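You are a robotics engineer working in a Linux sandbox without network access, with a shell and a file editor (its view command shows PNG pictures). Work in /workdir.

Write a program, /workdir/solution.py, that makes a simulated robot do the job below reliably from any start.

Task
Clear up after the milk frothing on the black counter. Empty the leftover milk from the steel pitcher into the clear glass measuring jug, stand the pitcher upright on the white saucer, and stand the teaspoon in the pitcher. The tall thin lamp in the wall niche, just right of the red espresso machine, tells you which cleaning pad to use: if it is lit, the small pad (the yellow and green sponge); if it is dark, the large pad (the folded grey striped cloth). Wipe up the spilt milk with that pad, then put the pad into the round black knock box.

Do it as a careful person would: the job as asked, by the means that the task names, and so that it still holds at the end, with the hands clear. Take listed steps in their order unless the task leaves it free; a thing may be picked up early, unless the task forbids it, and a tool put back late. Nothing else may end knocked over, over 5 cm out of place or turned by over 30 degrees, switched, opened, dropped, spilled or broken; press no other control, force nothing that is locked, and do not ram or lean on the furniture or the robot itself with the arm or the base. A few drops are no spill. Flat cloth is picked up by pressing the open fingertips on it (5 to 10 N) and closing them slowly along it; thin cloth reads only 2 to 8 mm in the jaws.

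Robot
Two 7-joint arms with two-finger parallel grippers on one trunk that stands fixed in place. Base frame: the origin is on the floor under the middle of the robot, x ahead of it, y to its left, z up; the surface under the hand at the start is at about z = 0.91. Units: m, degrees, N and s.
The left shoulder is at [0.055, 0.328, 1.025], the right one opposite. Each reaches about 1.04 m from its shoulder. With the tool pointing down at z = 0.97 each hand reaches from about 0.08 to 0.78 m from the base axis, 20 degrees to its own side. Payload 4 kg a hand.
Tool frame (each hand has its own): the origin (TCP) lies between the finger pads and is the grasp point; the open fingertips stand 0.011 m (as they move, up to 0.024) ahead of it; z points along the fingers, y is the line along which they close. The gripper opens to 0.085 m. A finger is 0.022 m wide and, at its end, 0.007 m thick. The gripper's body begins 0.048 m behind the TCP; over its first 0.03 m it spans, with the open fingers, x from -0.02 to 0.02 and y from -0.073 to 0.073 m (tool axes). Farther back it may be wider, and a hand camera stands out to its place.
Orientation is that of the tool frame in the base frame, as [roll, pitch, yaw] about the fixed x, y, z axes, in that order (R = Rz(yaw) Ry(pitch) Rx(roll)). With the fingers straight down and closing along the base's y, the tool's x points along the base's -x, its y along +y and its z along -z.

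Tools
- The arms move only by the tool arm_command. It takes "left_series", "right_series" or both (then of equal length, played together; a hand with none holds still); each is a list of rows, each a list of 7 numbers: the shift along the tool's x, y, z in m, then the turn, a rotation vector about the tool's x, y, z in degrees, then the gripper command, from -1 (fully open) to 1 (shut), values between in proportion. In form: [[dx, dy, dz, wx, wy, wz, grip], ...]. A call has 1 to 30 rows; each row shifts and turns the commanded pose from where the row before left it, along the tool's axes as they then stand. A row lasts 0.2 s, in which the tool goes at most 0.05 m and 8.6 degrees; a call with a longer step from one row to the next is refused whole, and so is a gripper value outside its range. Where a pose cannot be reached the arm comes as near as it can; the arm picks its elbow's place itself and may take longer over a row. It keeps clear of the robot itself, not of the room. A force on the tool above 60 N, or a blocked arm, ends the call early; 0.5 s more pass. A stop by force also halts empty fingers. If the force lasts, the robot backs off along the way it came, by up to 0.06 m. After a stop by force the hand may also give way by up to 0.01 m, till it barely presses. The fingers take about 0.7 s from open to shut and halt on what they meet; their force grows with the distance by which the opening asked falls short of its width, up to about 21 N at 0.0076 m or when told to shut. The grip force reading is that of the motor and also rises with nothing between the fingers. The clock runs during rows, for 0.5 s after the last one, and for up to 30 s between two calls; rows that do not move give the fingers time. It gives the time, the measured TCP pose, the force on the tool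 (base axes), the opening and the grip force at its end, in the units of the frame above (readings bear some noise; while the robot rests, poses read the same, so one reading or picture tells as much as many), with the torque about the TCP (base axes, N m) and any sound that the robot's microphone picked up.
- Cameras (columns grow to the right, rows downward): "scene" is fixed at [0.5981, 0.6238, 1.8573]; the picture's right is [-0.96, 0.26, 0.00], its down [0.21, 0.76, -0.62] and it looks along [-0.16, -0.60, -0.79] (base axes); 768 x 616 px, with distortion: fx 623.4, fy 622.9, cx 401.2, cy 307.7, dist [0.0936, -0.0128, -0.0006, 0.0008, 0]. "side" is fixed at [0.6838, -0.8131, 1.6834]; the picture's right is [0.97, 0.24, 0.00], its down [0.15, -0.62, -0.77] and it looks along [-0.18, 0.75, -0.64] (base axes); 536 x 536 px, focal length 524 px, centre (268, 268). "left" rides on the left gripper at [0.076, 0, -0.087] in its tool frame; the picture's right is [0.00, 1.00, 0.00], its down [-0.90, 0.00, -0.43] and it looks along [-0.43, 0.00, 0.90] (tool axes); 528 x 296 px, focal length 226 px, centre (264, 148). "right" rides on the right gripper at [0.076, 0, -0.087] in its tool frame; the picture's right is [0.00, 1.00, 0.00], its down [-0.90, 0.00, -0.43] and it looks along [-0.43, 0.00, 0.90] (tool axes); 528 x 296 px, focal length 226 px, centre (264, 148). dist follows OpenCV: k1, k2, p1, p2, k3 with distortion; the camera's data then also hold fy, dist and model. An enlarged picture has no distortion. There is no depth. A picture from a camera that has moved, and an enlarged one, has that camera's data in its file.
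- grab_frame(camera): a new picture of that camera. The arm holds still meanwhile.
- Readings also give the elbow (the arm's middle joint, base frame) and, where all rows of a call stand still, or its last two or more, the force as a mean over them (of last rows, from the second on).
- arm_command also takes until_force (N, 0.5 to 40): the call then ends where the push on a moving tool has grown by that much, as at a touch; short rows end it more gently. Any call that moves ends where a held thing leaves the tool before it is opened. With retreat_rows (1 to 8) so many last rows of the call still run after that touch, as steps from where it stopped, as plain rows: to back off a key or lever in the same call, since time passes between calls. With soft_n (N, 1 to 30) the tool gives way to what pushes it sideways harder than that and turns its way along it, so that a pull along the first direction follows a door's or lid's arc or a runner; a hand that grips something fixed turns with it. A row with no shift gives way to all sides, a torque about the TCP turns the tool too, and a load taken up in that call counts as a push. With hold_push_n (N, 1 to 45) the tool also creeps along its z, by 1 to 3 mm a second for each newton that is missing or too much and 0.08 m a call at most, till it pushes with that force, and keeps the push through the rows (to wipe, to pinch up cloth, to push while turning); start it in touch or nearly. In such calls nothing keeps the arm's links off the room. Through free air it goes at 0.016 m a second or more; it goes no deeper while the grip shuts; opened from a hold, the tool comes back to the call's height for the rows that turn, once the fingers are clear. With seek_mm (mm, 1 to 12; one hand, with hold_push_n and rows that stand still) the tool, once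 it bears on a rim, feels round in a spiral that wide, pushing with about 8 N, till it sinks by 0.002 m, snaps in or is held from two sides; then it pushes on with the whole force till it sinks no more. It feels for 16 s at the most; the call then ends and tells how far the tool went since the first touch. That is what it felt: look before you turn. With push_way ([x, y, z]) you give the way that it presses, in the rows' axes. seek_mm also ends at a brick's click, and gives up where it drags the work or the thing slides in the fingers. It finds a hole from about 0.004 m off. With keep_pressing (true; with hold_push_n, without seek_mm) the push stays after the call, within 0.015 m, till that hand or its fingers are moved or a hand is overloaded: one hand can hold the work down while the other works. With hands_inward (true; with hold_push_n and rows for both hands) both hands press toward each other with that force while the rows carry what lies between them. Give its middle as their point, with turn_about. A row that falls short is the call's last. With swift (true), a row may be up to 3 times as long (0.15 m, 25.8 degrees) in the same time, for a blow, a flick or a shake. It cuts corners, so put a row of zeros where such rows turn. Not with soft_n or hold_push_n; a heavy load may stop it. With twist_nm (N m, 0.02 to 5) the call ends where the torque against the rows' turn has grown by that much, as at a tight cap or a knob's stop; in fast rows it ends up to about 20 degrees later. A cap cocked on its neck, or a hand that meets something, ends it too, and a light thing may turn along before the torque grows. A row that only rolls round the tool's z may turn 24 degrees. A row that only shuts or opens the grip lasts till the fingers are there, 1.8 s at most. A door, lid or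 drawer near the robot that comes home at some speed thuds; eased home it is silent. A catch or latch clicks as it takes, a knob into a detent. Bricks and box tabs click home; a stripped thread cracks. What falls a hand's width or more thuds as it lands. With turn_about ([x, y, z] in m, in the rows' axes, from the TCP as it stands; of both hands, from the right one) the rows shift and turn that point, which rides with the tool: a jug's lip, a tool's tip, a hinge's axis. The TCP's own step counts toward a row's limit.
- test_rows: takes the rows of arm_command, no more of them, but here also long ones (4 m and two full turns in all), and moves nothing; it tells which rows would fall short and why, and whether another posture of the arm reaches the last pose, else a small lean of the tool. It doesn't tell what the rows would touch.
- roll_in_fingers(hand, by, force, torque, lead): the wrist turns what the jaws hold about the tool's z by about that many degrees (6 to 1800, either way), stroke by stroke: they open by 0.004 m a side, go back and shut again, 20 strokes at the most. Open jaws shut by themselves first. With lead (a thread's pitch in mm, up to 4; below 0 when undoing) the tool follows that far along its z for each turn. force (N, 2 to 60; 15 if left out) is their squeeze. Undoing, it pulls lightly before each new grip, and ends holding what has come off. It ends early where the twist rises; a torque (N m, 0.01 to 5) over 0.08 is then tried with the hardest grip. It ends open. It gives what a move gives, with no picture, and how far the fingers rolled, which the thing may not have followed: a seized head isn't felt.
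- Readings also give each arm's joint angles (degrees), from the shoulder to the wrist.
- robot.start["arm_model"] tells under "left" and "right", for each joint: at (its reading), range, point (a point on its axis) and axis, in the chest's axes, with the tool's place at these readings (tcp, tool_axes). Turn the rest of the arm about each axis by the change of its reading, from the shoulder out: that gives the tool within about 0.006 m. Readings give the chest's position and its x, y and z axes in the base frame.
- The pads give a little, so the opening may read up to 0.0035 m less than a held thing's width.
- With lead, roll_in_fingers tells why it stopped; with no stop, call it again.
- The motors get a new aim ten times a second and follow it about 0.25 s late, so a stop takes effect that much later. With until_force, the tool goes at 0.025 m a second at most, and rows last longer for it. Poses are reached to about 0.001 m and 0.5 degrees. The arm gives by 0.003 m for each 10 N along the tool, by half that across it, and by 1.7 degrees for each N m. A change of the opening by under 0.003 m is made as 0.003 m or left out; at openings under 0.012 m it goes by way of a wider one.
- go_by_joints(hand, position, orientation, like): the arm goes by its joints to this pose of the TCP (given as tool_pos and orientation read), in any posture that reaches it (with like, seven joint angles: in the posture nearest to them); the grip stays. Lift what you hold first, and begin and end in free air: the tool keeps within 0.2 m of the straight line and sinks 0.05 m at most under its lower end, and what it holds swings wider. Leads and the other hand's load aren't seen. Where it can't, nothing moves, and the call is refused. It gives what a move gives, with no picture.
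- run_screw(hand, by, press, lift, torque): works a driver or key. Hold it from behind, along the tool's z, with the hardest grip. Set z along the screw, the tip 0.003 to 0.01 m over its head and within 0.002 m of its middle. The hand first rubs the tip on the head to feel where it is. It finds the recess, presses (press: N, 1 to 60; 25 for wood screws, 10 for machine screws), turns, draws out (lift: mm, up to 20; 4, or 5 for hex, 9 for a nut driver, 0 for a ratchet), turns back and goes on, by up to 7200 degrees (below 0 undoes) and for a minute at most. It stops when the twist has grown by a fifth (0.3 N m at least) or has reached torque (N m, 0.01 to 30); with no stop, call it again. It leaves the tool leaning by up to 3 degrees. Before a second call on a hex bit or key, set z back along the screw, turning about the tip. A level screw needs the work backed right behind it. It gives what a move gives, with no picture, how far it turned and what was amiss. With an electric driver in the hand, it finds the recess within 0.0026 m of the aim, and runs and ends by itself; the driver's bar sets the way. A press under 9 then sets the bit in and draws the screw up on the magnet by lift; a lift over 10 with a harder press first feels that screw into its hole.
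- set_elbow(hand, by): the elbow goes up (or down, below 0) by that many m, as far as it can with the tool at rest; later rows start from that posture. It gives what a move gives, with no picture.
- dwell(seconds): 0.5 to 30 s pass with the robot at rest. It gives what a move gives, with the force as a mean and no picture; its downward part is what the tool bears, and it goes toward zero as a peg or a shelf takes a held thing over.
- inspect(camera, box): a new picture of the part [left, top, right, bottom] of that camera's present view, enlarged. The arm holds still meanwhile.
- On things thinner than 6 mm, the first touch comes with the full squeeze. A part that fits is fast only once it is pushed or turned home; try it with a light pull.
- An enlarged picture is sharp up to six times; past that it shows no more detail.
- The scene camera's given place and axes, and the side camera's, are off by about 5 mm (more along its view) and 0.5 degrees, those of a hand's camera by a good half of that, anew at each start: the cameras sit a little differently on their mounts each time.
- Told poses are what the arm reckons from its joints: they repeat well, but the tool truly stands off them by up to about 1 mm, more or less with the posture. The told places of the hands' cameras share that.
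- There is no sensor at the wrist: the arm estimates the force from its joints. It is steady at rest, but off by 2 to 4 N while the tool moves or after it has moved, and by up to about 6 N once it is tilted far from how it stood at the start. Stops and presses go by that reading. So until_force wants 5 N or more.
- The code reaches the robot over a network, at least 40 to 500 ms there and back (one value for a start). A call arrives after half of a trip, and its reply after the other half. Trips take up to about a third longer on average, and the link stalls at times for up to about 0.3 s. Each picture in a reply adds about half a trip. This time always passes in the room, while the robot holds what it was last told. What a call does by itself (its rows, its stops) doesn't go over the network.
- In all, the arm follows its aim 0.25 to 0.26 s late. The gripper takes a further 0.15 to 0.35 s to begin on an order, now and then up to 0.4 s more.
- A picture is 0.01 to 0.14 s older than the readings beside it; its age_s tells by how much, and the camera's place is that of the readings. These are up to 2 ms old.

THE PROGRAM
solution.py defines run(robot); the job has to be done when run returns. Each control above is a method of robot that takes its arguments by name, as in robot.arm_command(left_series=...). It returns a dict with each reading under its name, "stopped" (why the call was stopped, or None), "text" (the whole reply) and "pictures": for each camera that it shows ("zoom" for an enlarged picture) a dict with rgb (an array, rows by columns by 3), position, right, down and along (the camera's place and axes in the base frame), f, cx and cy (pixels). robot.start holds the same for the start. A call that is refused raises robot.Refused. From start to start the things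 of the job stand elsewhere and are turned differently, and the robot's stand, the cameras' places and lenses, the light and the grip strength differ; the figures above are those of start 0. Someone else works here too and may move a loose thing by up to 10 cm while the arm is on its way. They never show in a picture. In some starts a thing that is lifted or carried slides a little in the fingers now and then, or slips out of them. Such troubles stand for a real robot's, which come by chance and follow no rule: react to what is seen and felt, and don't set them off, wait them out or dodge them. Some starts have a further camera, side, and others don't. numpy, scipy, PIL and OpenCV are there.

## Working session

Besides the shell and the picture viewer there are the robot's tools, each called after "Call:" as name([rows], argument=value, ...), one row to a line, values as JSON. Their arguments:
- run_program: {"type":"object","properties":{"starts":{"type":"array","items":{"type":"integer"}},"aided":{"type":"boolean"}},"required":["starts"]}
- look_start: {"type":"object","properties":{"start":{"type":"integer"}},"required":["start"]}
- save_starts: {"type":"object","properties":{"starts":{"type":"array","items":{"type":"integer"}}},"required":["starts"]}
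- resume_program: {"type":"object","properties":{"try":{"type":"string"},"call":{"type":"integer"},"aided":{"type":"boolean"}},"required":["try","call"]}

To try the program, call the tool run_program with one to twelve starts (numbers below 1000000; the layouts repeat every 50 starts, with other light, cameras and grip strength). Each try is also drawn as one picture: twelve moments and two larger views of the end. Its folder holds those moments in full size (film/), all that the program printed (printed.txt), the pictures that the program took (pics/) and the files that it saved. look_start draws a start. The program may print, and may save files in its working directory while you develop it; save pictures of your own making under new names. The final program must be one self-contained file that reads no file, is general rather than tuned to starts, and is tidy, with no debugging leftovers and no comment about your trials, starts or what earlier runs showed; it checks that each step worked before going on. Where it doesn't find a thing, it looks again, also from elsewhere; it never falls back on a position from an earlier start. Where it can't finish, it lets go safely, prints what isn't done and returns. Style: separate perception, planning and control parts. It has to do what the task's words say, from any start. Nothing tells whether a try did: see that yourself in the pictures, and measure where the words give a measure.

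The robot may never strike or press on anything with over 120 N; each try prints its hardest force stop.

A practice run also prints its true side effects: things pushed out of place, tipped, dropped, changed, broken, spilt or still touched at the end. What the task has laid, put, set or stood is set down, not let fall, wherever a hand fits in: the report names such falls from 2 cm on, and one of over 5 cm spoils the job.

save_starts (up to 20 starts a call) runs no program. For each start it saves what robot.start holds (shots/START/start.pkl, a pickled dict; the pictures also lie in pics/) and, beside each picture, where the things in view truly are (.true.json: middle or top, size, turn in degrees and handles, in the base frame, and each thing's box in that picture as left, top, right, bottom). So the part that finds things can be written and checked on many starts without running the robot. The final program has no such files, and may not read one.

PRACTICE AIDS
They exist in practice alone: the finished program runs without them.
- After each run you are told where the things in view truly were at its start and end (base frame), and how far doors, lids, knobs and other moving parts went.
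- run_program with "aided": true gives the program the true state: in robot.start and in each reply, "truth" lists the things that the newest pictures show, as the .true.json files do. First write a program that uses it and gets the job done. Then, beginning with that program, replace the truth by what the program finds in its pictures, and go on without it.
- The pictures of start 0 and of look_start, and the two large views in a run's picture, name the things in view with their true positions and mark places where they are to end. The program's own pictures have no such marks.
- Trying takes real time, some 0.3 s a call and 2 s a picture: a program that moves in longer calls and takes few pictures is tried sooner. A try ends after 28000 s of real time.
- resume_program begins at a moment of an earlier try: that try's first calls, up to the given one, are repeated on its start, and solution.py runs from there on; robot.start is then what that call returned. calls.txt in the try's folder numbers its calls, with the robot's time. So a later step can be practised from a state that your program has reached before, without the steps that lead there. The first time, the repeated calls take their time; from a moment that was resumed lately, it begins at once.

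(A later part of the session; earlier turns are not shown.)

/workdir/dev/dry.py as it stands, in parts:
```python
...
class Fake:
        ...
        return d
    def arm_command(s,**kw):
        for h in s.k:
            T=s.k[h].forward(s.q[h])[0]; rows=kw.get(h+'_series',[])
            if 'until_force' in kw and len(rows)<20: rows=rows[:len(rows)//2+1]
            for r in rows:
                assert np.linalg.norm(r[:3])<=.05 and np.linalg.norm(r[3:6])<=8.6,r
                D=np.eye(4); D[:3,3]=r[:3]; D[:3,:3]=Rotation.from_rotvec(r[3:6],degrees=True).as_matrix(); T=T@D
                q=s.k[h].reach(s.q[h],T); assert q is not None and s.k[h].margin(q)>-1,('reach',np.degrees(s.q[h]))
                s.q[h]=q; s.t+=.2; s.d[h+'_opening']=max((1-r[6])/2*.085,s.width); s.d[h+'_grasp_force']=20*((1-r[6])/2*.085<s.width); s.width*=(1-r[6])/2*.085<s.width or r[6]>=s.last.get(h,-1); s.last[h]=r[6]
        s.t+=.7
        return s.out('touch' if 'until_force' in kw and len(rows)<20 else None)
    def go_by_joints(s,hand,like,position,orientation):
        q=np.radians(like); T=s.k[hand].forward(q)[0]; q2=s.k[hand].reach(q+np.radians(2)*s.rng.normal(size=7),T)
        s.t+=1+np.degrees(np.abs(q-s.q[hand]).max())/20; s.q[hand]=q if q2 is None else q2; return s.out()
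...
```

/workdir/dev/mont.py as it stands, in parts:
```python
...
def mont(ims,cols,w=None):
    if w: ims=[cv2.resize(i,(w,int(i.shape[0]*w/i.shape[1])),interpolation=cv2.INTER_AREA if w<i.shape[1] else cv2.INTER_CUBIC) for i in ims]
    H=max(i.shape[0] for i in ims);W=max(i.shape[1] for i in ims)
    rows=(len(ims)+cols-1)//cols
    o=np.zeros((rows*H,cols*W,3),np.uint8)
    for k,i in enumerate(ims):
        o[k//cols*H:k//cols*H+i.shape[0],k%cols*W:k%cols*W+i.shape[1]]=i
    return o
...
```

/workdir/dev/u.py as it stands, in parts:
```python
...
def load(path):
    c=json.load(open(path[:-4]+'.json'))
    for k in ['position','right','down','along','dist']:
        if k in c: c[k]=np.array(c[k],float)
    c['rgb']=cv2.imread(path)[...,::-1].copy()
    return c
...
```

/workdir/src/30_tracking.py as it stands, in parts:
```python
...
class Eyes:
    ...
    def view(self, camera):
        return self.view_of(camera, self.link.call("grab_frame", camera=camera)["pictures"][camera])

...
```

View /workdir/dev/m.png

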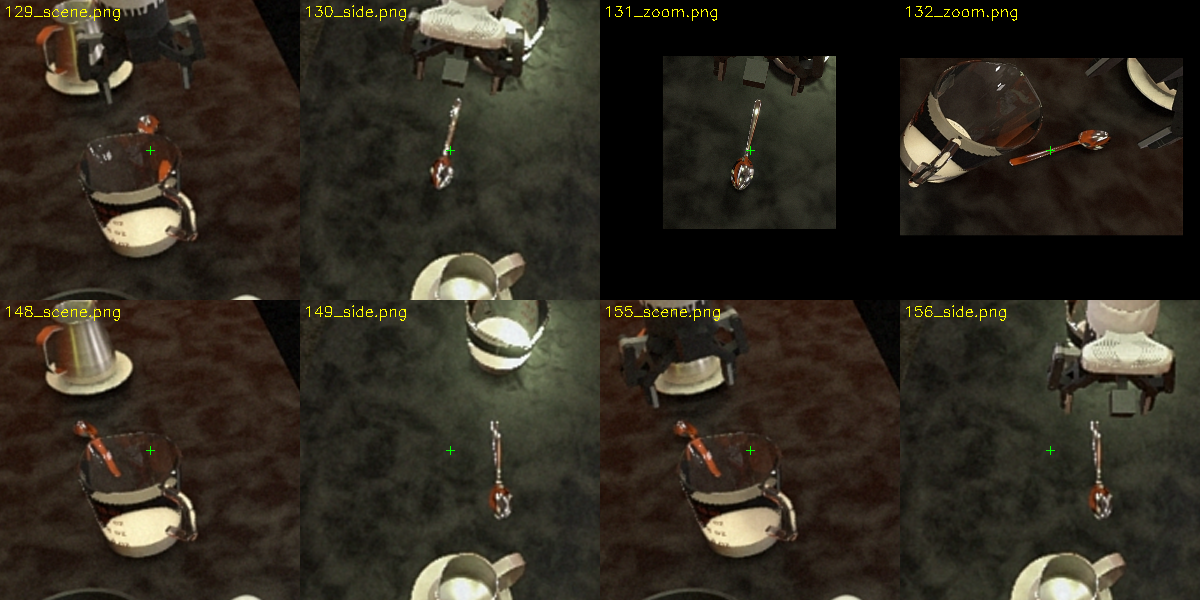

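Call:
run_program(starts=[7104,21358,30411,48216,55523,60929,73132,81837,92605,104740,215843,336947])

```text
start 7104: the program ran to its end; ended at 312 s after 197 calls; force stops 0; side effects: none; picture: runs/033_start7104/film.png
truly, at the start (base frame, m): milk pitcher middle [0.61, -0.021, 0.958], turned -82.0 degrees; measuring jug middle [0.796, -0.004, 0.966], turned 7.0 degrees; saucer middle [0.79, -0.36, 0.919], turned 102.0 degrees; teaspoon middle [0.399, -0.235, 0.917], turned -177.0 degrees; sponge middle [0.59, 0.218, 0.926]; knock box middle [0.757, 0.281, 0.97], turned -77.0 degrees
truly, at the end (base frame, m): milk pitcher middle [0.803, -0.357, 0.972], turned -149.0 degrees; measuring jug middle [0.796, -0.004, 0.966], turned 7.0 degrees; saucer middle [0.789, -0.36, 0.919], turned 104.0 degrees; teaspoon middle [0.8, -0.374, 0.994], turned 137.0 degrees; sponge middle [0.765, 0.258, 0.963]; knock box middle [0.757, 0.281, 0.97], turned -77.0 degrees; right steam knob middle [0.711, 0.638, 1.346], turned to -0.0 degrees (shut 0.0, open 120.0); bar cloth middle [0.479, 0.431, 0.913], its own corners [[0.427, 0.475, 0.911], [0.425, 0.469, 0.913], [0.426, 0.468, 0.914], [0.429, 0.472, 0.917]], 28% lying open; right steam arm middle [0.764, 0.583, 1.205], turned to 0.0 degrees (shut 0.0, open 100.0)
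truly, parts that move: right steam arm turns from 0 (shut) to 100 (open) degrees: 0 at the start, 0 to 0 on the way, 0 at the end; right steam knob turns from 0 (shut) to 120 (open) degrees: -0 at the start, -0 to -0 on the way, -0 at the end
All done.

start 21358: the program ran to its end; ended at 347 s after 239 calls; force stops 0; side effects: none; picture: runs/033_start21358/film.png
truly, at the start (base frame, m): milk pitcher middle [0.387, -0.474, 0.958], turned -111.0 degrees; measuring jug middle [0.666, -0.225, 0.966], turned -167.0 degrees; saucer middle [0.662, -0.428, 0.919], turned 148.0 degrees; teaspoon middle [0.477, -0.128, 0.917], turned -129.0 degrees; sponge middle [0.562, 0.049, 0.926]; knock box middle [0.649, 0.375, 0.97], turned -170.0 degrees; bar cloth middle [0.379, 0.381, 0.913], its own corners [[0.327, 0.425, 0.911], [0.325, 0.419, 0.913], [0.326, 0.418, 0.914], [0.329, 0.422, 0.917]], 28% lying open; right steam arm middle [0.664, 0.533, 1.205], turned to 0.0 degrees (shut 0.0, open 100.0); right steam knob middle [0.611, 0.588, 1.346], turned to -0.0 degrees (shut 0.0, open 120.0)
truly, at the end (base frame, m): milk pitcher middle [0.654, -0.413, 0.972], turned -45.0 degrees; measuring jug middle [0.666, -0.225, 0.966], turned -167.0 degrees; saucer middle [0.662, -0.428, 0.919], turned 147.0 degrees; teaspoon middle [0.679, -0.418, 0.994], turned -160.0 degrees; sponge middle [0.672, 0.381, 0.963]; knock box middle [0.649, 0.375, 0.97], turned -170.0 degrees; right steam knob middle [0.611, 0.588, 1.346], turned to -0.0 degrees (shut 0.0, open 120.0); right steam arm middle [0.664, 0.533, 1.205], turned to 0.0 degrees (shut 0.0, open 100.0); wall television button middle [0.707, -0.599, 1.431], slid to -0.0 (shut 0.0,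 open 0.002); bar cloth middle [0.379, 0.381, 0.913], its own corners [[0.327, 0.425, 0.911], [0.325, 0.419, 0.913], [0.326, 0.418, 0.914], [0.329, 0.422, 0.917]], 28% lying open
truly, parts that move: right steam arm turns from 0 (shut) to 100 (open) degrees: 0 at the start, 0 to 0 on the way, 0 at the end; right steam knob turns from 0 (shut) to 120 (open) degrees: -0 at the start, -0 to -0 on the way, -0 at the end; wall television button slides from 0 (shut) to 2 (open) mm: -0 at the start, -0 to -0 on the way, -0 at the end
stand_spoon: the spoon does not go into the pitcher
All done.

start 30411: the program ran to its end; ended at 317 s after 237 calls; force stops 0; side effects: none; picture: runs/033_start30411/film.png
truly, at the start (base frame, m): milk pitcher middle [0.541, -0.506, 0.958], turned -27.0 degrees; measuring jug middle [0.625, -0.151, 0.966], turned 106.0 degrees; saucer middle [0.697, -0.337, 0.919], turned 170.0 degrees; teaspoon middle [0.368, -0.269, 0.917], turned -75.0 degrees; sponge middle [0.547, 0.314, 0.926]; knock box middle [0.75, 0.082, 0.97], turned -180.0 degrees; bar cloth middle [0.429, 0.381, 0.913], its own corners [[0.377, 0.425, 0.911], [0.375, 0.419, 0.913], [0.376, 0.418, 0.914], [0.379, 0.422, 0.917]], 28% lying open; right steam arm middle [0.714, 0.533, 1.205], turned to 0.0 degrees (shut 0.0, open 100.0); right steam knob middle [0.661, 0.588, 1.346], turned to -0.0 degrees (shut 0.0, open 120.0)
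truly, at the end (base frame, m): milk pitcher middle [0.689, -0.325, 0.972], turned -44.0 degrees; measuring jug middle [0.625, -0.151, 0.966], turned 106.0 degrees; saucer middle [0.697, -0.337, 0.919], turned 170.0 degrees; teaspoon middle [0.714, -0.33, 0.994], turned -160.0 degrees; sponge middle [0.775, 0.083, 0.963]; knock box middle [0.75, 0.082, 0.97], turned -180.0 degrees; right steam knob middle [0.661, 0.588, 1.346], turned to -0.0 degrees (shut 0.0, open 120.0); right steam arm middle [0.714, 0.533, 1.205], turned to 0.0 degrees (shut 0.0, open 100.0); bar cloth middle [0.429, 0.381, 0.913], its own corners [[0.377, 0.425, 0.911], [0.375, 0.419, 0.913], [0.376, 0.418, 0.914], [0.379, 0.422, 0.917]], 28% lying open
truly, parts that move: right steam arm turns from 0 (shut) to 100 (open) degrees: 0 at the start, 0 to 0 on the way, 0 at the end; right steam knob turns from 0 (shut) to 120 (open) degrees: -0 at the start, -0 to -0 on the way, -0 at the end
stand_spoon: the spoon does not go into the pitcher
All done.

start 48216: the program ran to its end; ended at 331 s after 226 calls; force stops 0; side effects: none; picture: runs/033_start48216/film.png
truly, at the start (base frame, m): milk pitcher middle [0.403, -0.314, 0.958], turned -51.0 degrees; measuring jug middle [0.66, -0.08, 0.966], turned 153.0 degrees; saucer middle [0.572, -0.469, 0.919], turned -19.0 degrees; teaspoon middle [0.342, -0.106, 0.917], turned -164.0 degrees; sponge middle [0.54, 0.126, 0.926]; knock box middle [0.587, 0.408, 0.97], turned -78.0 degrees
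truly, at the end (base frame, m): milk pitcher middle [0.555, -0.472, 0.972], turned 11.0 degrees; measuring jug middle [0.66, -0.08, 0.966], turned 153.0 degrees; saucer middle [0.574, -0.468, 0.919], turned -20.0 degrees; teaspoon middle [0.573, -0.481, 0.992], turned 73.0 degrees; sponge middle [0.58, 0.432, 0.963]; knock box middle [0.587, 0.408, 0.97], turned -78.0 degrees; right steam knob middle [0.611, 0.638, 1.346], turned to -0.0 degrees (shut 0.0, open 120.0); right steam arm middle [0.664, 0.583, 1.205], turned to 0.0 degrees (shut 0.0, open 100.0); wall television button middle [0.707, -0.549, 1.431], slid to -0.0 (shut 0.0, open 0.002); bar cloth middle [0.379, 0.431, 0.913], its own corners [[0.327, 0.475, 0.911], [0.325, 0.469, 0.913], [0.326, 0.468, 0.914], [0.329, 0.472, 0.917]], 28% lying open
truly, parts that move: right steam arm turns from 0 (shut) to 100 (open) degrees: 0 at the start, 0 to 0 on the way, 0 at the end; right steam knob turns from 0 (shut) to 120 (open) degrees: -0 at the start, -0 to -0 on the way, -0 at the end; wall television button slides from 0 (shut) to 2 (open) mm: -0 at the start, -0 to -0 on the way, -0 at the end; right flush button slides from 0 (shut) to 2 (open) mm: -0 at the start, -0 to -0 on the way, -0 at the end
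stand_spoon: the spoon is not in the fingers
All done.

start 55523: the program ran to its end; ended at 313 s after 212 calls; force stops 0; side effects: none; picture: runs/033_start55523/film.png
truly, at the start (base frame, m): milk pitcher middle [0.727, -0.235, 0.958], turned 149.0 degrees; measuring jug middle [0.721, 0.103, 0.966], turned 76.0 degrees; saucer middle [0.533, -0.453, 0.919], turned 169.0 degrees; teaspoon middle [0.363, -0.154, 0.917], turned 124.0 degrees; sponge middle [0.319, 0.32, 0.926]; knock box middle [0.485, 0.282, 0.97], turned 87.0 degrees
truly, at the end (base frame, m): milk pitcher middle [0.518, -0.461, 0.972], turned 17.0 degrees; measuring jug middle [0.721, 0.103, 0.966], turned 76.0 degrees; saucer middle [0.533, -0.453, 0.919], turned 170.0 degrees; teaspoon middle [0.53, -0.47, 0.993], turned 77.0 degrees; sponge middle [0.482, 0.262, 0.964]; knock box middle [0.485, 0.282, 0.97], turned 87.0 degrees; right steam knob middle [0.661, 0.638, 1.346], turned to -0.0 degrees (shut 0.0, open 120.0); right steam arm middle [0.714, 0.583, 1.205], turned to 0.0 degrees (shut 0.0, open 100.0); wall television button middle [0.757, -0.549, 1.431], slid to -0.0 (shut 0.0, open 0.002); bar cloth middle [0.429, 0.431, 0.913], its own corners [[0.377, 0.475, 0.911], [0.375, 0.469, 0.913], [0.376, 0.468, 0.914], [0.379, 0.472, 0.917]], 28% lying open
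truly, parts that move: right steam arm turns from 0 (shut) to 100 (open) degrees: 0 at the start, 0 to 0 on the way, 0 at the end; right steam knob turns from 0 (shut) to 120 (open) degrees: -0 at the start, -0 to -0 on the way, -0 at the end; wall television button slides from 0 (shut) to 2 (open) mm: -0 at the start, -0 to -0 on the way, -0 at the end
All done.

start 60929: the program ran to its end; ended at 280 s after 200 calls; force stops 0; side effects: none; picture: runs/033_start60929/film.png
truly, at the start (base frame, m): milk pitcher middle [0.567, 0.033, 0.958], turned -80.0 degrees; measuring jug middle [0.756, 0.087, 0.966], turned -98.0 degrees; saucer middle [0.686, -0.165, 0.919], turned -43.0 degrees; teaspoon middle [0.316, -0.237, 0.917], turned 66.0 degrees; sponge middle [0.335, 0.316, 0.926]; knock box middle [0.672, 0.492, 0.97], turned -92.0 degrees
truly, at the end (base frame, m): milk pitcher middle [0.694, -0.157, 0.972], turned -130.0 degrees; measuring jug middle [0.756, 0.087, 0.966], turned -98.0 degrees; saucer middle [0.685, -0.165, 0.919], turned -42.0 degrees; teaspoon middle [0.694, -0.179, 0.993], turned 140.0 degrees; sponge middle [0.671, 0.516, 0.963]; knock box middle [0.672, 0.492, 0.97], turned -92.0 degrees; wall television button middle [0.757, -0.499, 1.431], slid to -0.0 (shut 0.0, open 0.002); right steam knob middle [0.661, 0.688, 1.346], turned to -0.0 degrees (shut 0.0, open 120.0); right steam arm middle [0.714, 0.633, 1.205], turned to 0.0 degrees (shut 0.0, open 100.0); bar cloth middle [0.429, 0.481, 0.913], its own corners [[0.377, 0.525, 0.911], [0.375, 0.519, 0.913], [0.376, 0.518, 0.914], [0.379, 0.522, 0.917]], 28% lying open
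truly, parts that move: right steam arm turns from 0 (shut) to 100 (open) degrees: 0 at the start, 0 to 0 on the way, 0 at the end; right steam knob turns from 0 (shut) to 120 (open) degrees: -0 at the start, -0 to -0 on the way, -0 at the end; wall television button slides from 0 (shut) to 2 (open) mm: -0 at the start, -0 to -0 on the way, -0 at the end
All done.

start 73132: the program ran to its end; ended at 500 s after 182 calls; force stops 0; side effects: measuring jug tipped; measuring jug was pushed out of place; sponge was laid on the spill, not wiped over it; picture: runs/033_start73132/film.png
truly, at the start (base frame, m): milk pitcher middle [0.614, -0.206, 0.958], turned -160.0 degrees; measuring jug middle [0.744, 0.107, 0.966], turned 72.0 degrees; saucer middle [0.692, -0.347, 0.919], turned 9.0 degrees; teaspoon middle [0.347, -0.013, 0.917], turned 166.0 degrees; sponge middle [0.5, 0.307, 0.926]; knock box middle [0.734, 0.416, 0.97], turned 177.0 degrees
truly, at the end (base frame, m): milk pitcher middle [0.602, -0.145, 0.958], turned -139.0 degrees; measuring jug middle [0.674, -0.074, 0.949], turned 71.0 degrees; saucer middle [0.682, -0.365, 0.919], turned 22.0 degrees; teaspoon middle [0.347, -0.013, 0.917], turned 166.0 degrees; sponge middle [0.5, 0.307, 0.926]; knock box middle [0.734, 0.416, 0.97], turned 177.0 degrees; right steam knob middle [0.661, 0.638, 1.346], turned to -0.0 degrees (shut 0.0, open 120.0); right steam arm middle [0.714, 0.583, 1.205], turned to 0.0 degrees (shut 0.0, open 100.0); bar cloth middle [0.429, 0.431, 0.913], its own corners [[0.377, 0.475, 0.911], [0.375, 0.469, 0.913], [0.376, 0.468, 0.914], [0.379, 0.472, 0.917]], 28% lying open
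truly, parts that move: right steam arm turns from 0 (shut) to 100 (open) degrees: 0 at the start, 0 to 0 on the way, 0 at the end; right steam knob turns from 0 (shut) to 120 (open) degrees: -0 at the start, -0 to -0 on the way, -0 at the end
empty_pitcher: the pitcher is not in the fingers
empty_pitcher: the jug is not to be seen
empty_pitcher: no arm has a way to the pitcher
empty_pitcher: no arm has a way to the pitcher
empty_pitcher: no arm has a way to the pitcher
empty_pitcher: no arm has a way to the pitcher
empty_pitcher: no arm has a way to the pitcher
empty_pitcher: no arm has a way to the pitcher
Not done: empty the pitcher into the jug; stand the pitcher on the saucer; stand the teaspoon in the pitcher; wipe up the spilt milk; put the pad into the knock box

start 81837: the program ran to its end; ended at 282 s after 212 calls; force stops 0; side effects: none; picture: runs/033_start81837/film.png
truly, at the start (base frame, m): milk pitcher middle [0.382, -0.159, 0.958], turned -160.0 degrees; measuring jug middle [0.737, -0.077, 0.966], turned -34.0 degrees; saucer middle [0.776, -0.349, 0.919], turned 39.0 degrees; teaspoon middle [0.375, 0.062, 0.917], turned -105.0 degrees; sponge middle [0.648, 0.068, 0.926]; knock box middle [0.761, 0.342, 0.97], turned -51.0 degrees
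truly, at the end (base frame, m): milk pitcher middle [0.762, -0.356, 0.972], turned 26.0 degrees; measuring jug middle [0.737, -0.077, 0.966], turned -34.0 degrees; saucer middle [0.776, -0.349, 0.919], turned 39.0 degrees; teaspoon middle [0.784, -0.335, 0.994], turned -127.0 degrees; sponge middle [0.776, 0.322, 0.963]; knock box middle [0.761, 0.342, 0.97], turned -51.0 degrees; right steam knob middle [0.711, 0.638, 1.346], turned to -0.0 degrees (shut 0.0, open 120.0); bar cloth middle [0.479, 0.431, 0.913], its own corners [[0.427, 0.475, 0.911], [0.425, 0.469, 0.913], [0.426, 0.468, 0.914], [0.429, 0.472, 0.917]], 28% lying open; right steam arm middle [0.764, 0.583, 1.205], turned to 0.0 degrees (shut 0.0, open 100.0)
truly, parts that move: right steam arm turns from 0 (shut) to 100 (open) degrees: 0 at the start, 0 to 0 on the way, 0 at the end; right steam knob turns from 0 (shut) to 120 (open) degrees: -0 at the start, -0 to -0 on the way, -0 at the end
All done.

start 92605: the program ran to its end; ended at 305 s after 226 calls; force stops 0; side effects: none; picture: runs/033_start92605/film.png
truly, at the start (base frame, m): milk pitcher middle [0.449, -0.311, 0.958], turned 16.0 degrees; measuring jug middle [0.619, -0.066, 0.966], turned -81.0 degrees; saucer middle [0.738, -0.263, 0.919], turned 79.0 degrees; teaspoon middle [0.456, -0.135, 0.917], turned 63.0 degrees; sponge middle [0.387, 0.111, 0.926]; knock box middle [0.8, 0.24, 0.97], turned 70.0 degrees
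truly, at the end (base frame, m): milk pitcher middle [0.723, -0.258, 0.972], turned 1.0 degrees; measuring jug middle [0.619, -0.066, 0.966], turned -81.0 degrees; saucer middle [0.738, -0.263, 0.919], turned 79.0 degrees; teaspoon middle [0.749, -0.266, 0.992], turned -173.0 degrees; sponge middle [0.812, 0.262, 0.963]; knock box middle [0.8, 0.24, 0.97], turned 70.0 degrees; bar cloth middle [0.479, 0.481, 0.913], its own corners [[0.427, 0.525, 0.911], [0.425, 0.519, 0.913], [0.426, 0.518, 0.914], [0.429, 0.522, 0.917]], 28% lying open; wall television button middle [0.807, -0.499, 1.431], slid to -0.0 (shut 0.0, open 0.002)
truly, parts that move: wall television button slides from 0 (shut) to 2 (open) mm: -0 at the start, -0 to -0 on the way, -0 at the end; right steam arm turns from 0 (shut) to 100 (open) degrees: 0 at the start, 0 to 0 on the way, 0 at the end
stand_spoon: the spoon is not in the fingers
All done.

start 104740: the program ran to its end; ended at 415 s after 220 calls; force stops 0; side effects: none; picture: runs/033_start104740/film.png
truly, at the start (base frame, m): milk pitcher middle [0.478, -0.38, 0.958], turned 156.0 degrees; measuring jug middle [0.685, 0.044, 0.966], turned -153.0 degrees; saucer middle [0.585, -0.219, 0.919], turned -160.0 degrees; teaspoon middle [0.459, -0.053, 0.917], turned 166.0 degrees; sponge middle [0.637, 0.416, 0.926]; knock box middle [0.817, 0.274, 0.97], turned -27.0 degrees
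truly, at the end (base frame, m): milk pitcher middle [0.577, -0.232, 0.972], turned 46.0 degrees; measuring jug middle [0.685, 0.044, 0.966], turned -153.0 degrees; saucer middle [0.585, -0.219, 0.919], turned -160.0 degrees; teaspoon middle [0.594, -0.233, 0.993], turned 119.0 degrees; sponge middle [0.84, 0.264, 0.963]; knock box middle [0.817, 0.274, 0.97], turned -27.0 degrees; right steam knob middle [0.711, 0.638, 1.346], turned to -0.0 degrees (shut 0.0, open 120.0); bar cloth middle [0.479, 0.431, 0.913], its own corners [[0.427, 0.475, 0.911], [0.425, 0.469, 0.913], [0.426, 0.468, 0.914], [0.429, 0.472, 0.917]], 28% lying open; right steam arm middle [0.764, 0.583, 1.205], turned to 0.0 degrees (shut 0.0, open 100.0)
truly, parts that move: right steam arm turns from 0 (shut) to 100 (open) degrees: 0 at the start, 0 to 0 on the way, 0 at the end; right steam knob turns from 0 (shut) to 120 (open) degrees: -0 at the start, -0 to -0 on the way, -0 at the end; wall television button slides from 0 (shut) to 2 (open) mm: -0 at the start, -0 to -0 on the way, -0 at the end
All done.

start 215843: the program ran to its end; ended at 300 s after 217 calls; force stops 0; side effects: none; picture: runs/033_start215843/film.png
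truly, at the start (base frame, m): milk pitcher middle [0.499, -0.031, 0.958], turned 69.0 degrees; measuring jug middle [0.695, -0.033, 0.966], turned 152.0 degrees; saucer middle [0.723, -0.455, 0.919], turned 121.0 degrees; teaspoon middle [0.355, -0.312, 0.917], turned -147.0 degrees; sponge middle [0.583, 0.42, 0.926]; knock box middle [0.681, 0.25, 0.97], turned -60.0 degrees
truly, at the end (base frame, m): milk pitcher middle [0.706, -0.461, 0.972], turned 17.0 degrees; measuring jug middle [0.695, -0.033, 0.966], turned 152.0 degrees; saucer middle [0.723, -0.455, 0.919], turned 121.0 degrees; teaspoon middle [0.733, -0.464, 0.992], turned 142.0 degrees; sponge middle [0.691, 0.226, 0.963]; knock box middle [0.681, 0.25, 0.97], turned -60.0 degrees; wall television button middle [0.757, -0.499, 1.431], slid to -0.0 (shut 0.0, open 0.002); right steam knob middle [0.661, 0.688, 1.346], turned to -0.0 degrees (shut 0.0, open 120.0); right steam arm middle [0.714, 0.633, 1.205], turned to 0.0 degrees (shut 0.0, open 100.0); bar cloth middle [0.429, 0.481, 0.913], its own corners [[0.377, 0.525, 0.911], [0.375, 0.519, 0.913], [0.376, 0.518, 0.914], [0.379, 0.522, 0.917]], 28% lying open
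truly, parts that move: right steam arm turns from 0 (shut) to 100 (open) degrees: 0 at the start, 0 to 0 on the way, 0 at the end; right steam knob turns from 0 (shut) to 120 (open) degrees: -0 at the start, -0 to -0 on the way, -0 at the end; wall television button slides from 0 (shut) to 2 (open) mm: -0 at the start, -0 to -0 on the way, -0 at the end
All done.

start 336947: the program ran to its end; ended at 325 s after 221 calls; force stops 0; side effects: none; picture: runs/033_start336947/film.png
truly, at the start (base frame, m): milk pitcher middle [0.424, -0.447, 0.958], turned 168.0 degrees; measuring jug middle [0.76, -0.01, 0.966], turned 80.0 degrees; saucer middle [0.623, -0.216, 0.919], turned -61.0 degrees; teaspoon middle [0.533, 0.0, 0.917], turned -85.0 degrees; sponge middle [0.387, 0.286, 0.926]; knock box middle [0.726, 0.456, 0.97], turned -26.0 degrees
truly, at the end (base frame, m): milk pitcher middle [0.616, -0.23, 0.972], turned 46.0 degrees; measuring jug middle [0.76, -0.01, 0.966], turned 80.0 degrees; saucer middle [0.623, -0.216, 0.919], turned -61.0 degrees; teaspoon middle [0.629, -0.203, 0.993], turned -99.0 degrees; sponge middle [0.75, 0.448, 0.963]; knock box middle [0.726, 0.456, 0.97], turned -26.0 degrees; right steam knob middle [0.661, 0.638, 1.346], turned to -0.0 degrees (shut 0.0, open 120.0); right steam arm middle [0.714, 0.583, 1.205], turned to 0.0 degrees (shut 0.0, open 100.0); wall television button middle [0.757, -0.549, 1.431], slid to -0.0 (shut 0.0, open 0.002); bar cloth middle [0.429, 0.431, 0.913], its own corners [[0.377, 0.475, 0.911], [0.375, 0.469, 0.913], [0.376, 0.468, 0.914], [0.379, 0.472, 0.917]], 28% lying open
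truly, parts that move: right steam arm turns from 0 (shut) to 100 (open) degrees: 0 at the start, 0 to 0 on the way, 0 at the end; right steam knob turns from 0 (shut) to 120 (open) degrees: -0 at the start, -0 to -0 on the way, -0 at the end; wall television button slides from 0 (shut) to 2 (open) mm: -0 at the start, -0 to -0 on the way, -0 at the end
All done.
```

```bash
cd /workdir; awk '{print $1,$2,$4}' runs/033_start73132/calls.txt | head -110 | tr '\n' ';' | sed 's/grab_frame/g/g;s/inspect/i/g;s/arm_command/A/g;s/go_by_joints/J/g'; echo; ls runs/033_start73132/pics/*.png | sed 's/.*\///;s/.png//' | head -90 | tr '\n' ' '
```

```text
1 2.8 J;2 3.0 g;3 3.4 i;4 6.3 J;5 9.0 J;6 14.8 J;7 15.0 g;8 15.3 g;9 15.7 g;10 16.0 g;11 26.7 g;12 27.1 g;13 27.4 g;14 27.7 g;15 34.5 J;16 38.1 J;17 41.9 J;18 42.1 g;19 42.5 g;20 42.8 g;21 43.2 g;22 46.8 i;23 47.2 i;24 49.3 A;25 51.4 A;26 53.5 A;27 55.5 A;28 57.2 A;29 59.3 A;30 62.0 J;31 64.2 J;32 67.0 J;33 69.2 J;34 71.5 A;35 71.7 g;36 72.1 g;37 72.4 g;38 72.8 g;39 79.5 J;40 82.2 J;41 84.5 J;42 87.0 J;43 87.2 g;44 87.5 g;45 87.8 g;46 88.2 g;47 91.7 i;48 92.0 i;49 94.2 A;50 96.3 A;51 98.4 A;52 110.2 A;53 112.8 A;54 116.2 J;55 119.0 J;56 121.9 J;57 124.7 J;58 124.9 g;59 125.2 g;60 125.6 g;61 126.0 g;62 129.2 i;63 129.5 i;64 135.0 J;65 137.8 J;66 138.0 g;67 138.4 g;68 138.7 g;69 139.1 g;70 142.3 i;71 147.5 J;72 150.3 J;73 155.3 J;74 155.5 g;75 155.8 g;76 156.1 g;77 156.5 g;78 159.7 i;79 160.1 i;80 160.4 i;81 166.8 J;82 167.0 g;83 167.3 g;84 167.6 g;85 168.0 g;86 172.8 i;87 176.7 J;88 179.3 J;89 179.5 g;90 179.8 g;91 180.2 g;92 180.6 g;93 183.9 i;94 189.0 J;95 192.7 J;96 192.9 g;97 193.2 g;98 193.5 g;99 193.9 g;100 197.2 i;101 197.5 i;102 197.9 i;103 202.9 J;104 206.5 J;105 210.7 J;106 210.9 g;107 211.2 g;108 211.6 g;109 211.9 g;110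 215.1 i;
000_left 000_right 000_scene 000_side 002_left 003_zoom 009_scene 010_right 011_left 012_side 013_left 015_right 016_scene 017_side 023_left 024_right 025_scene 026_side 027_zoom 028_zoom 044_left 045_right 047_scene 048_side 055_left 056_right 057_scene 058_side 059_zoom 060_zoom 074_left 075_right 076_scene 077_side 078_zoom 079_zoom 083_left 084_right 085_scene 086_side 087_zoom 093_left 094_right 095_scene 096_side 097_zoom 098_zoom 099_zoom 102_left 103_right 104_scene 105_side 106_zoom 110_left 111_right 112_scene 113_side 114_zoom 118_left 119_right 120_scene 121_side 122_zoom 123_zoom 124_zoom 129_left 130_right 131_scene 132_side 133_zoom 134_zoom 136_left 137_right 138_scene 139_side 140_zoom 141_zoom 145_left 146_right 147_scene 148_side 149_zoom 150_zoom 155_left 156_right 157_scene 158_side 159_zoom 175_left 176_right 
```

View /workdir/runs/033_start73132/film.png

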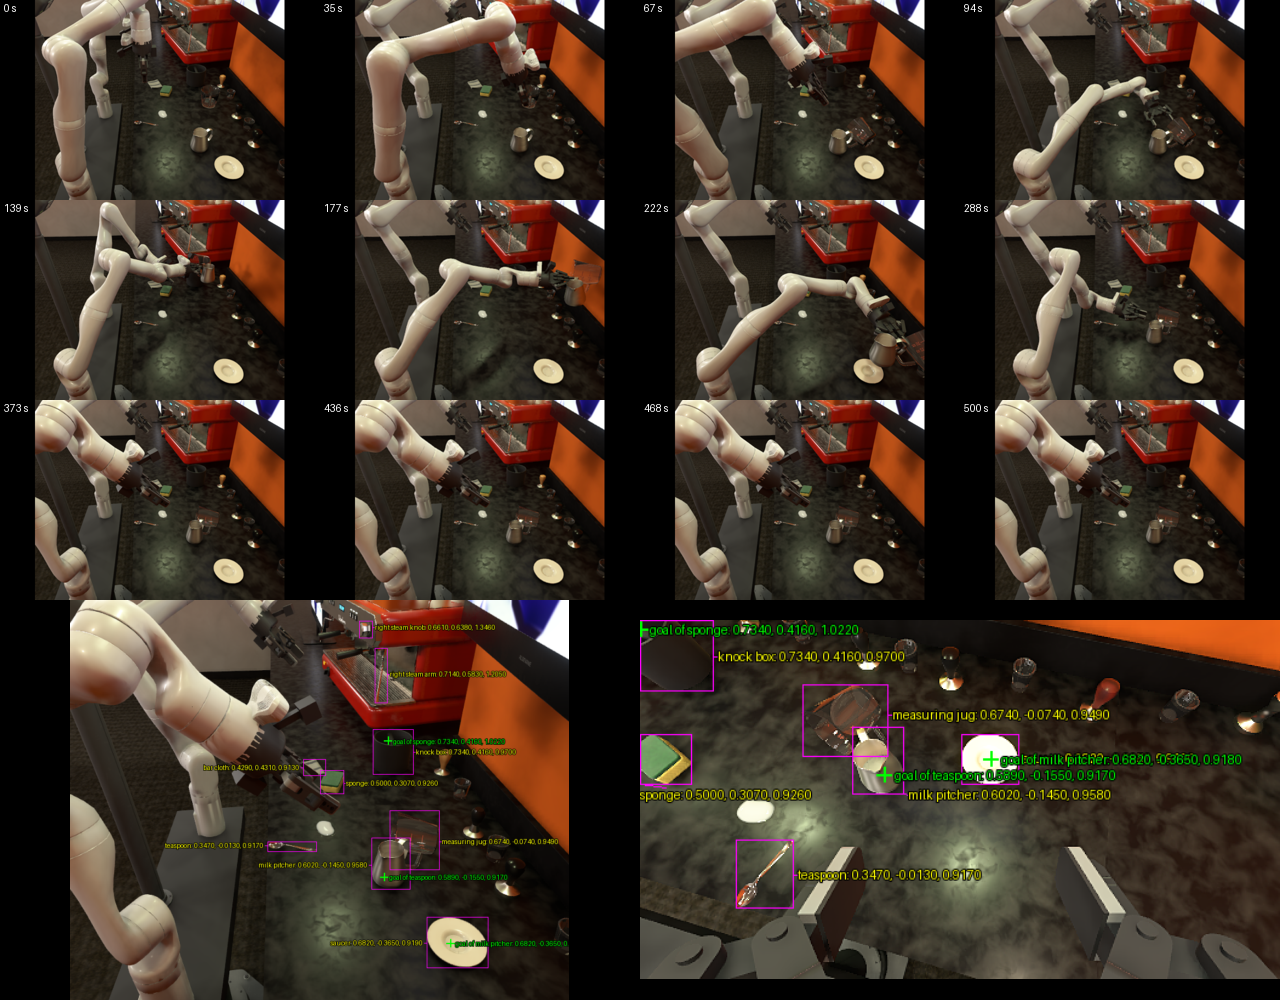

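```bash
cd /workdir; python3 - <<'E'
import cv2,sys,numpy as np
sys.path.insert(0,'dev'); from mont import mont
ims=[]
for n in '016_scene 017_side 025_scene 026_side 024_right 027_zoom 028_zoom 047_scene 048_side'.split():
    im=cv2.imread(f'runs/033_start73132/pics/{n}.png'); im=cv2.resize(im,(420,int(420*im.shape[0]/im.shape[1])),interpolation=cv2.INTER_AREA); im=np.clip(im*1.3,0,255).astype(np.uint8); cv2.putText(im,n,(3,16),0,.5,(0,255,255)); ims.append(im)
cv2.imwrite('dev/m.png',mont(ims,3))
E
for n in 023_left 024_right 045_right; do python3 -c "
import json;j=json.load(open('runs/033_start73132/pics/$n.json'));print('$n',j['position'],j['along'])"; done
```

```text
023_left [0.3922, 0.3717, 1.4437] [0.3243, -0.0864, -0.942]
024_right [0.6009, -0.0452, 1.0809] [0.3296, -0.746, -0.5786]
045_right [0.3935, -0.3695, 1.4443] [0.3216, 0.0856, -0.943]
```

View /workdir/dev/m.png

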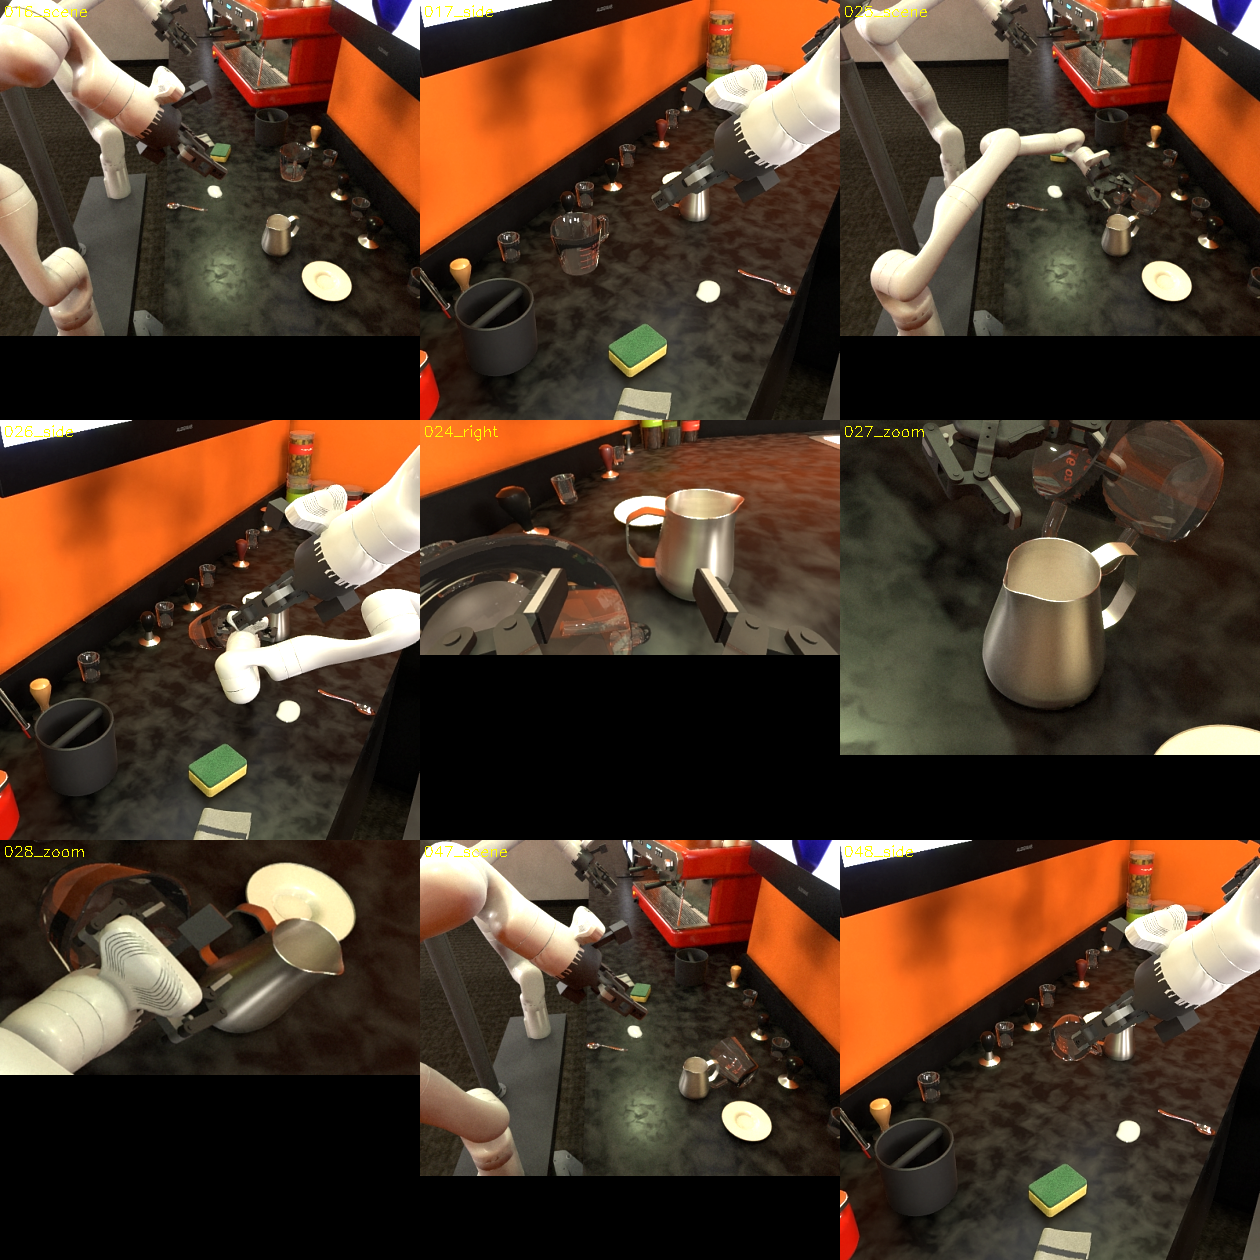

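```bash
cd /workdir && ls && wc -l src/* && ls runs/033_start73132 runs/033_start73132/film runs/033_start73132/pics | head -150 && cat runs/033_start73132/printed.txt && head -40 runs/033_start73132/calls.txt
```

```text
__pycache__
dev
log.pkl
pics
runs
shots
solution.py
src
start0
   44 src/00_head.py
   78 src/10_geometry.py
  181 src/20_views.py
  237 src/25_finding.py
  161 src/30_tracking.py
  159 src/40_kinematics.py
  164 src/45_planner.py
  356 src/50_ways.py
  141 src/60_control.py
  344 src/70_job.py
 1865 total
runs/033_start73132:
calls.txt
film
film.png
pics
printed.txt
solution.py

runs/033_start73132/film:
00_0s.png
01_35s.png
02_67s.png
03_94s.png
04_139s.png
05_177s.png
06_222s.png
07_288s.png
08_373s.png
09_436s.png
10_468s.png
11_500s.png

runs/033_start73132/pics:
000_left.json
000_left.png
000_right.json
000_right.png
000_scene.json
000_scene.png
000_side.json
000_side.png
002_left.json
002_left.png
003_zoom.json
003_zoom.png
009_scene.json
009_scene.png
010_right.json
010_right.png
011_left.json
011_left.png
012_side.json
012_side.png
013_left.json
013_left.png
015_right.json
015_right.png
016_scene.json
016_scene.png
017_side.json
017_side.png
023_left.json
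023_left.png
024_right.json
024_right.png
025_scene.json
025_scene.png
026_side.json
026_side.png
027_zoom.json
027_zoom.png
028_zoom.json
028_zoom.png
044_left.json
044_left.png
045_right.json
045_right.png
047_scene.json
047_scene.png
048_side.json
048_side.png
055_left.json
055_left.png
056_right.json
056_right.png
057_scene.json
057_scene.png
058_side.json
058_side.png
059_zoom.json
059_zoom.png
060_zoom.json
060_zoom.png
074_left.json
074_left.png
075_right.json
075_right.png
076_scene.json
076_scene.png
077_side.json
077_side.png
078_zoom.json
078_zoom.png
079_zoom.json
079_zoom.png
083_left.json
083_left.png
084_right.json
084_right.png
085_scene.json
085_scene.png
086_side.json
086_side.png
087_zoom.json
087_zoom.png
093_left.json
093_left.png
094_right.json
094_right.png
095_scene.json
095_scene.png
096_side.json
096_side.png
097_zoom.json
097_zoom.png
098_zoom.json
098_zoom.png
099_zoom.json
099_zoom.png
102_left.json
102_left.png
103_right.json
103_right.png
104_scene.json
104_scene.png
105_side.json
105_side.png
106_zoom.json
106_zoom.png
110_left.json
110_left.png
111_right.json
111_right.png
112_scene.json
112_scene.png
113_side.json
113_side.png
114_zoom.json
114_zoom.png
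118_left.json
118_left.png
119_right.json
119_right.png
120_scene.json
120_scene.png
121_side.json
121_side.png
122_zoom.json
122_zoom.png
123_zoom.json
empty_pitcher: the pitcher is not in the fingers
empty_pitcher: the jug is not to be seen
empty_pitcher: no arm has a way to the pitcher
empty_pitcher: no arm has a way to the pitcher
empty_pitcher: no arm has a way to the pitcher
empty_pitcher: no arm has a way to the pitcher
empty_pitcher: no arm has a way to the pitcher
empty_pitcher: no arm has a way to the pitcher
Not done: empty the pitcher into the jug; stand the pitcher on the saucer; stand the teaspoon in the pitcher; wipe up the spilt milk; put the pad into the knock box
1 2.8 s go_by_joints
2 3.0 s grab_frame
3 3.4 s inspect
4 6.3 s go_by_joints
5 9.0 s go_by_joints
6 14.8 s go_by_joints
7 15.0 s grab_frame
8 15.3 s grab_frame
9 15.7 s grab_frame
10 16.0 s grab_frame
11 26.7 s grab_frame
12 27.1 s grab_frame
13 27.4 s grab_frame
14 27.7 s grab_frame
15 34.5 s go_by_joints
16 38.1 s go_by_joints
17 41.9 s go_by_joints
18 42.1 s grab_frame
19 42.5 s grab_frame
20 42.8 s grab_frame
21 43.2 s grab_frame
22 46.8 s inspect
23 47.2 s inspect
24 49.3 s arm_command
25 51.4 s arm_command
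26 53.5 s arm_command
27 55.5 s arm_command
28 57.2 s arm_command
29 59.3 s arm_command
30 62.0 s go_by_joints
31 64.2 s go_by_joints
32 67.0 s go_by_joints
33 69.2 s go_by_joints
34 71.5 s arm_command
35 71.7 s grab_frame
36 72.1 s grab_frame
37 72.4 s grab_frame
38 72.8 s grab_frame
39 79.5 s go_by_joints
40 82.2 s go_by_joints
```

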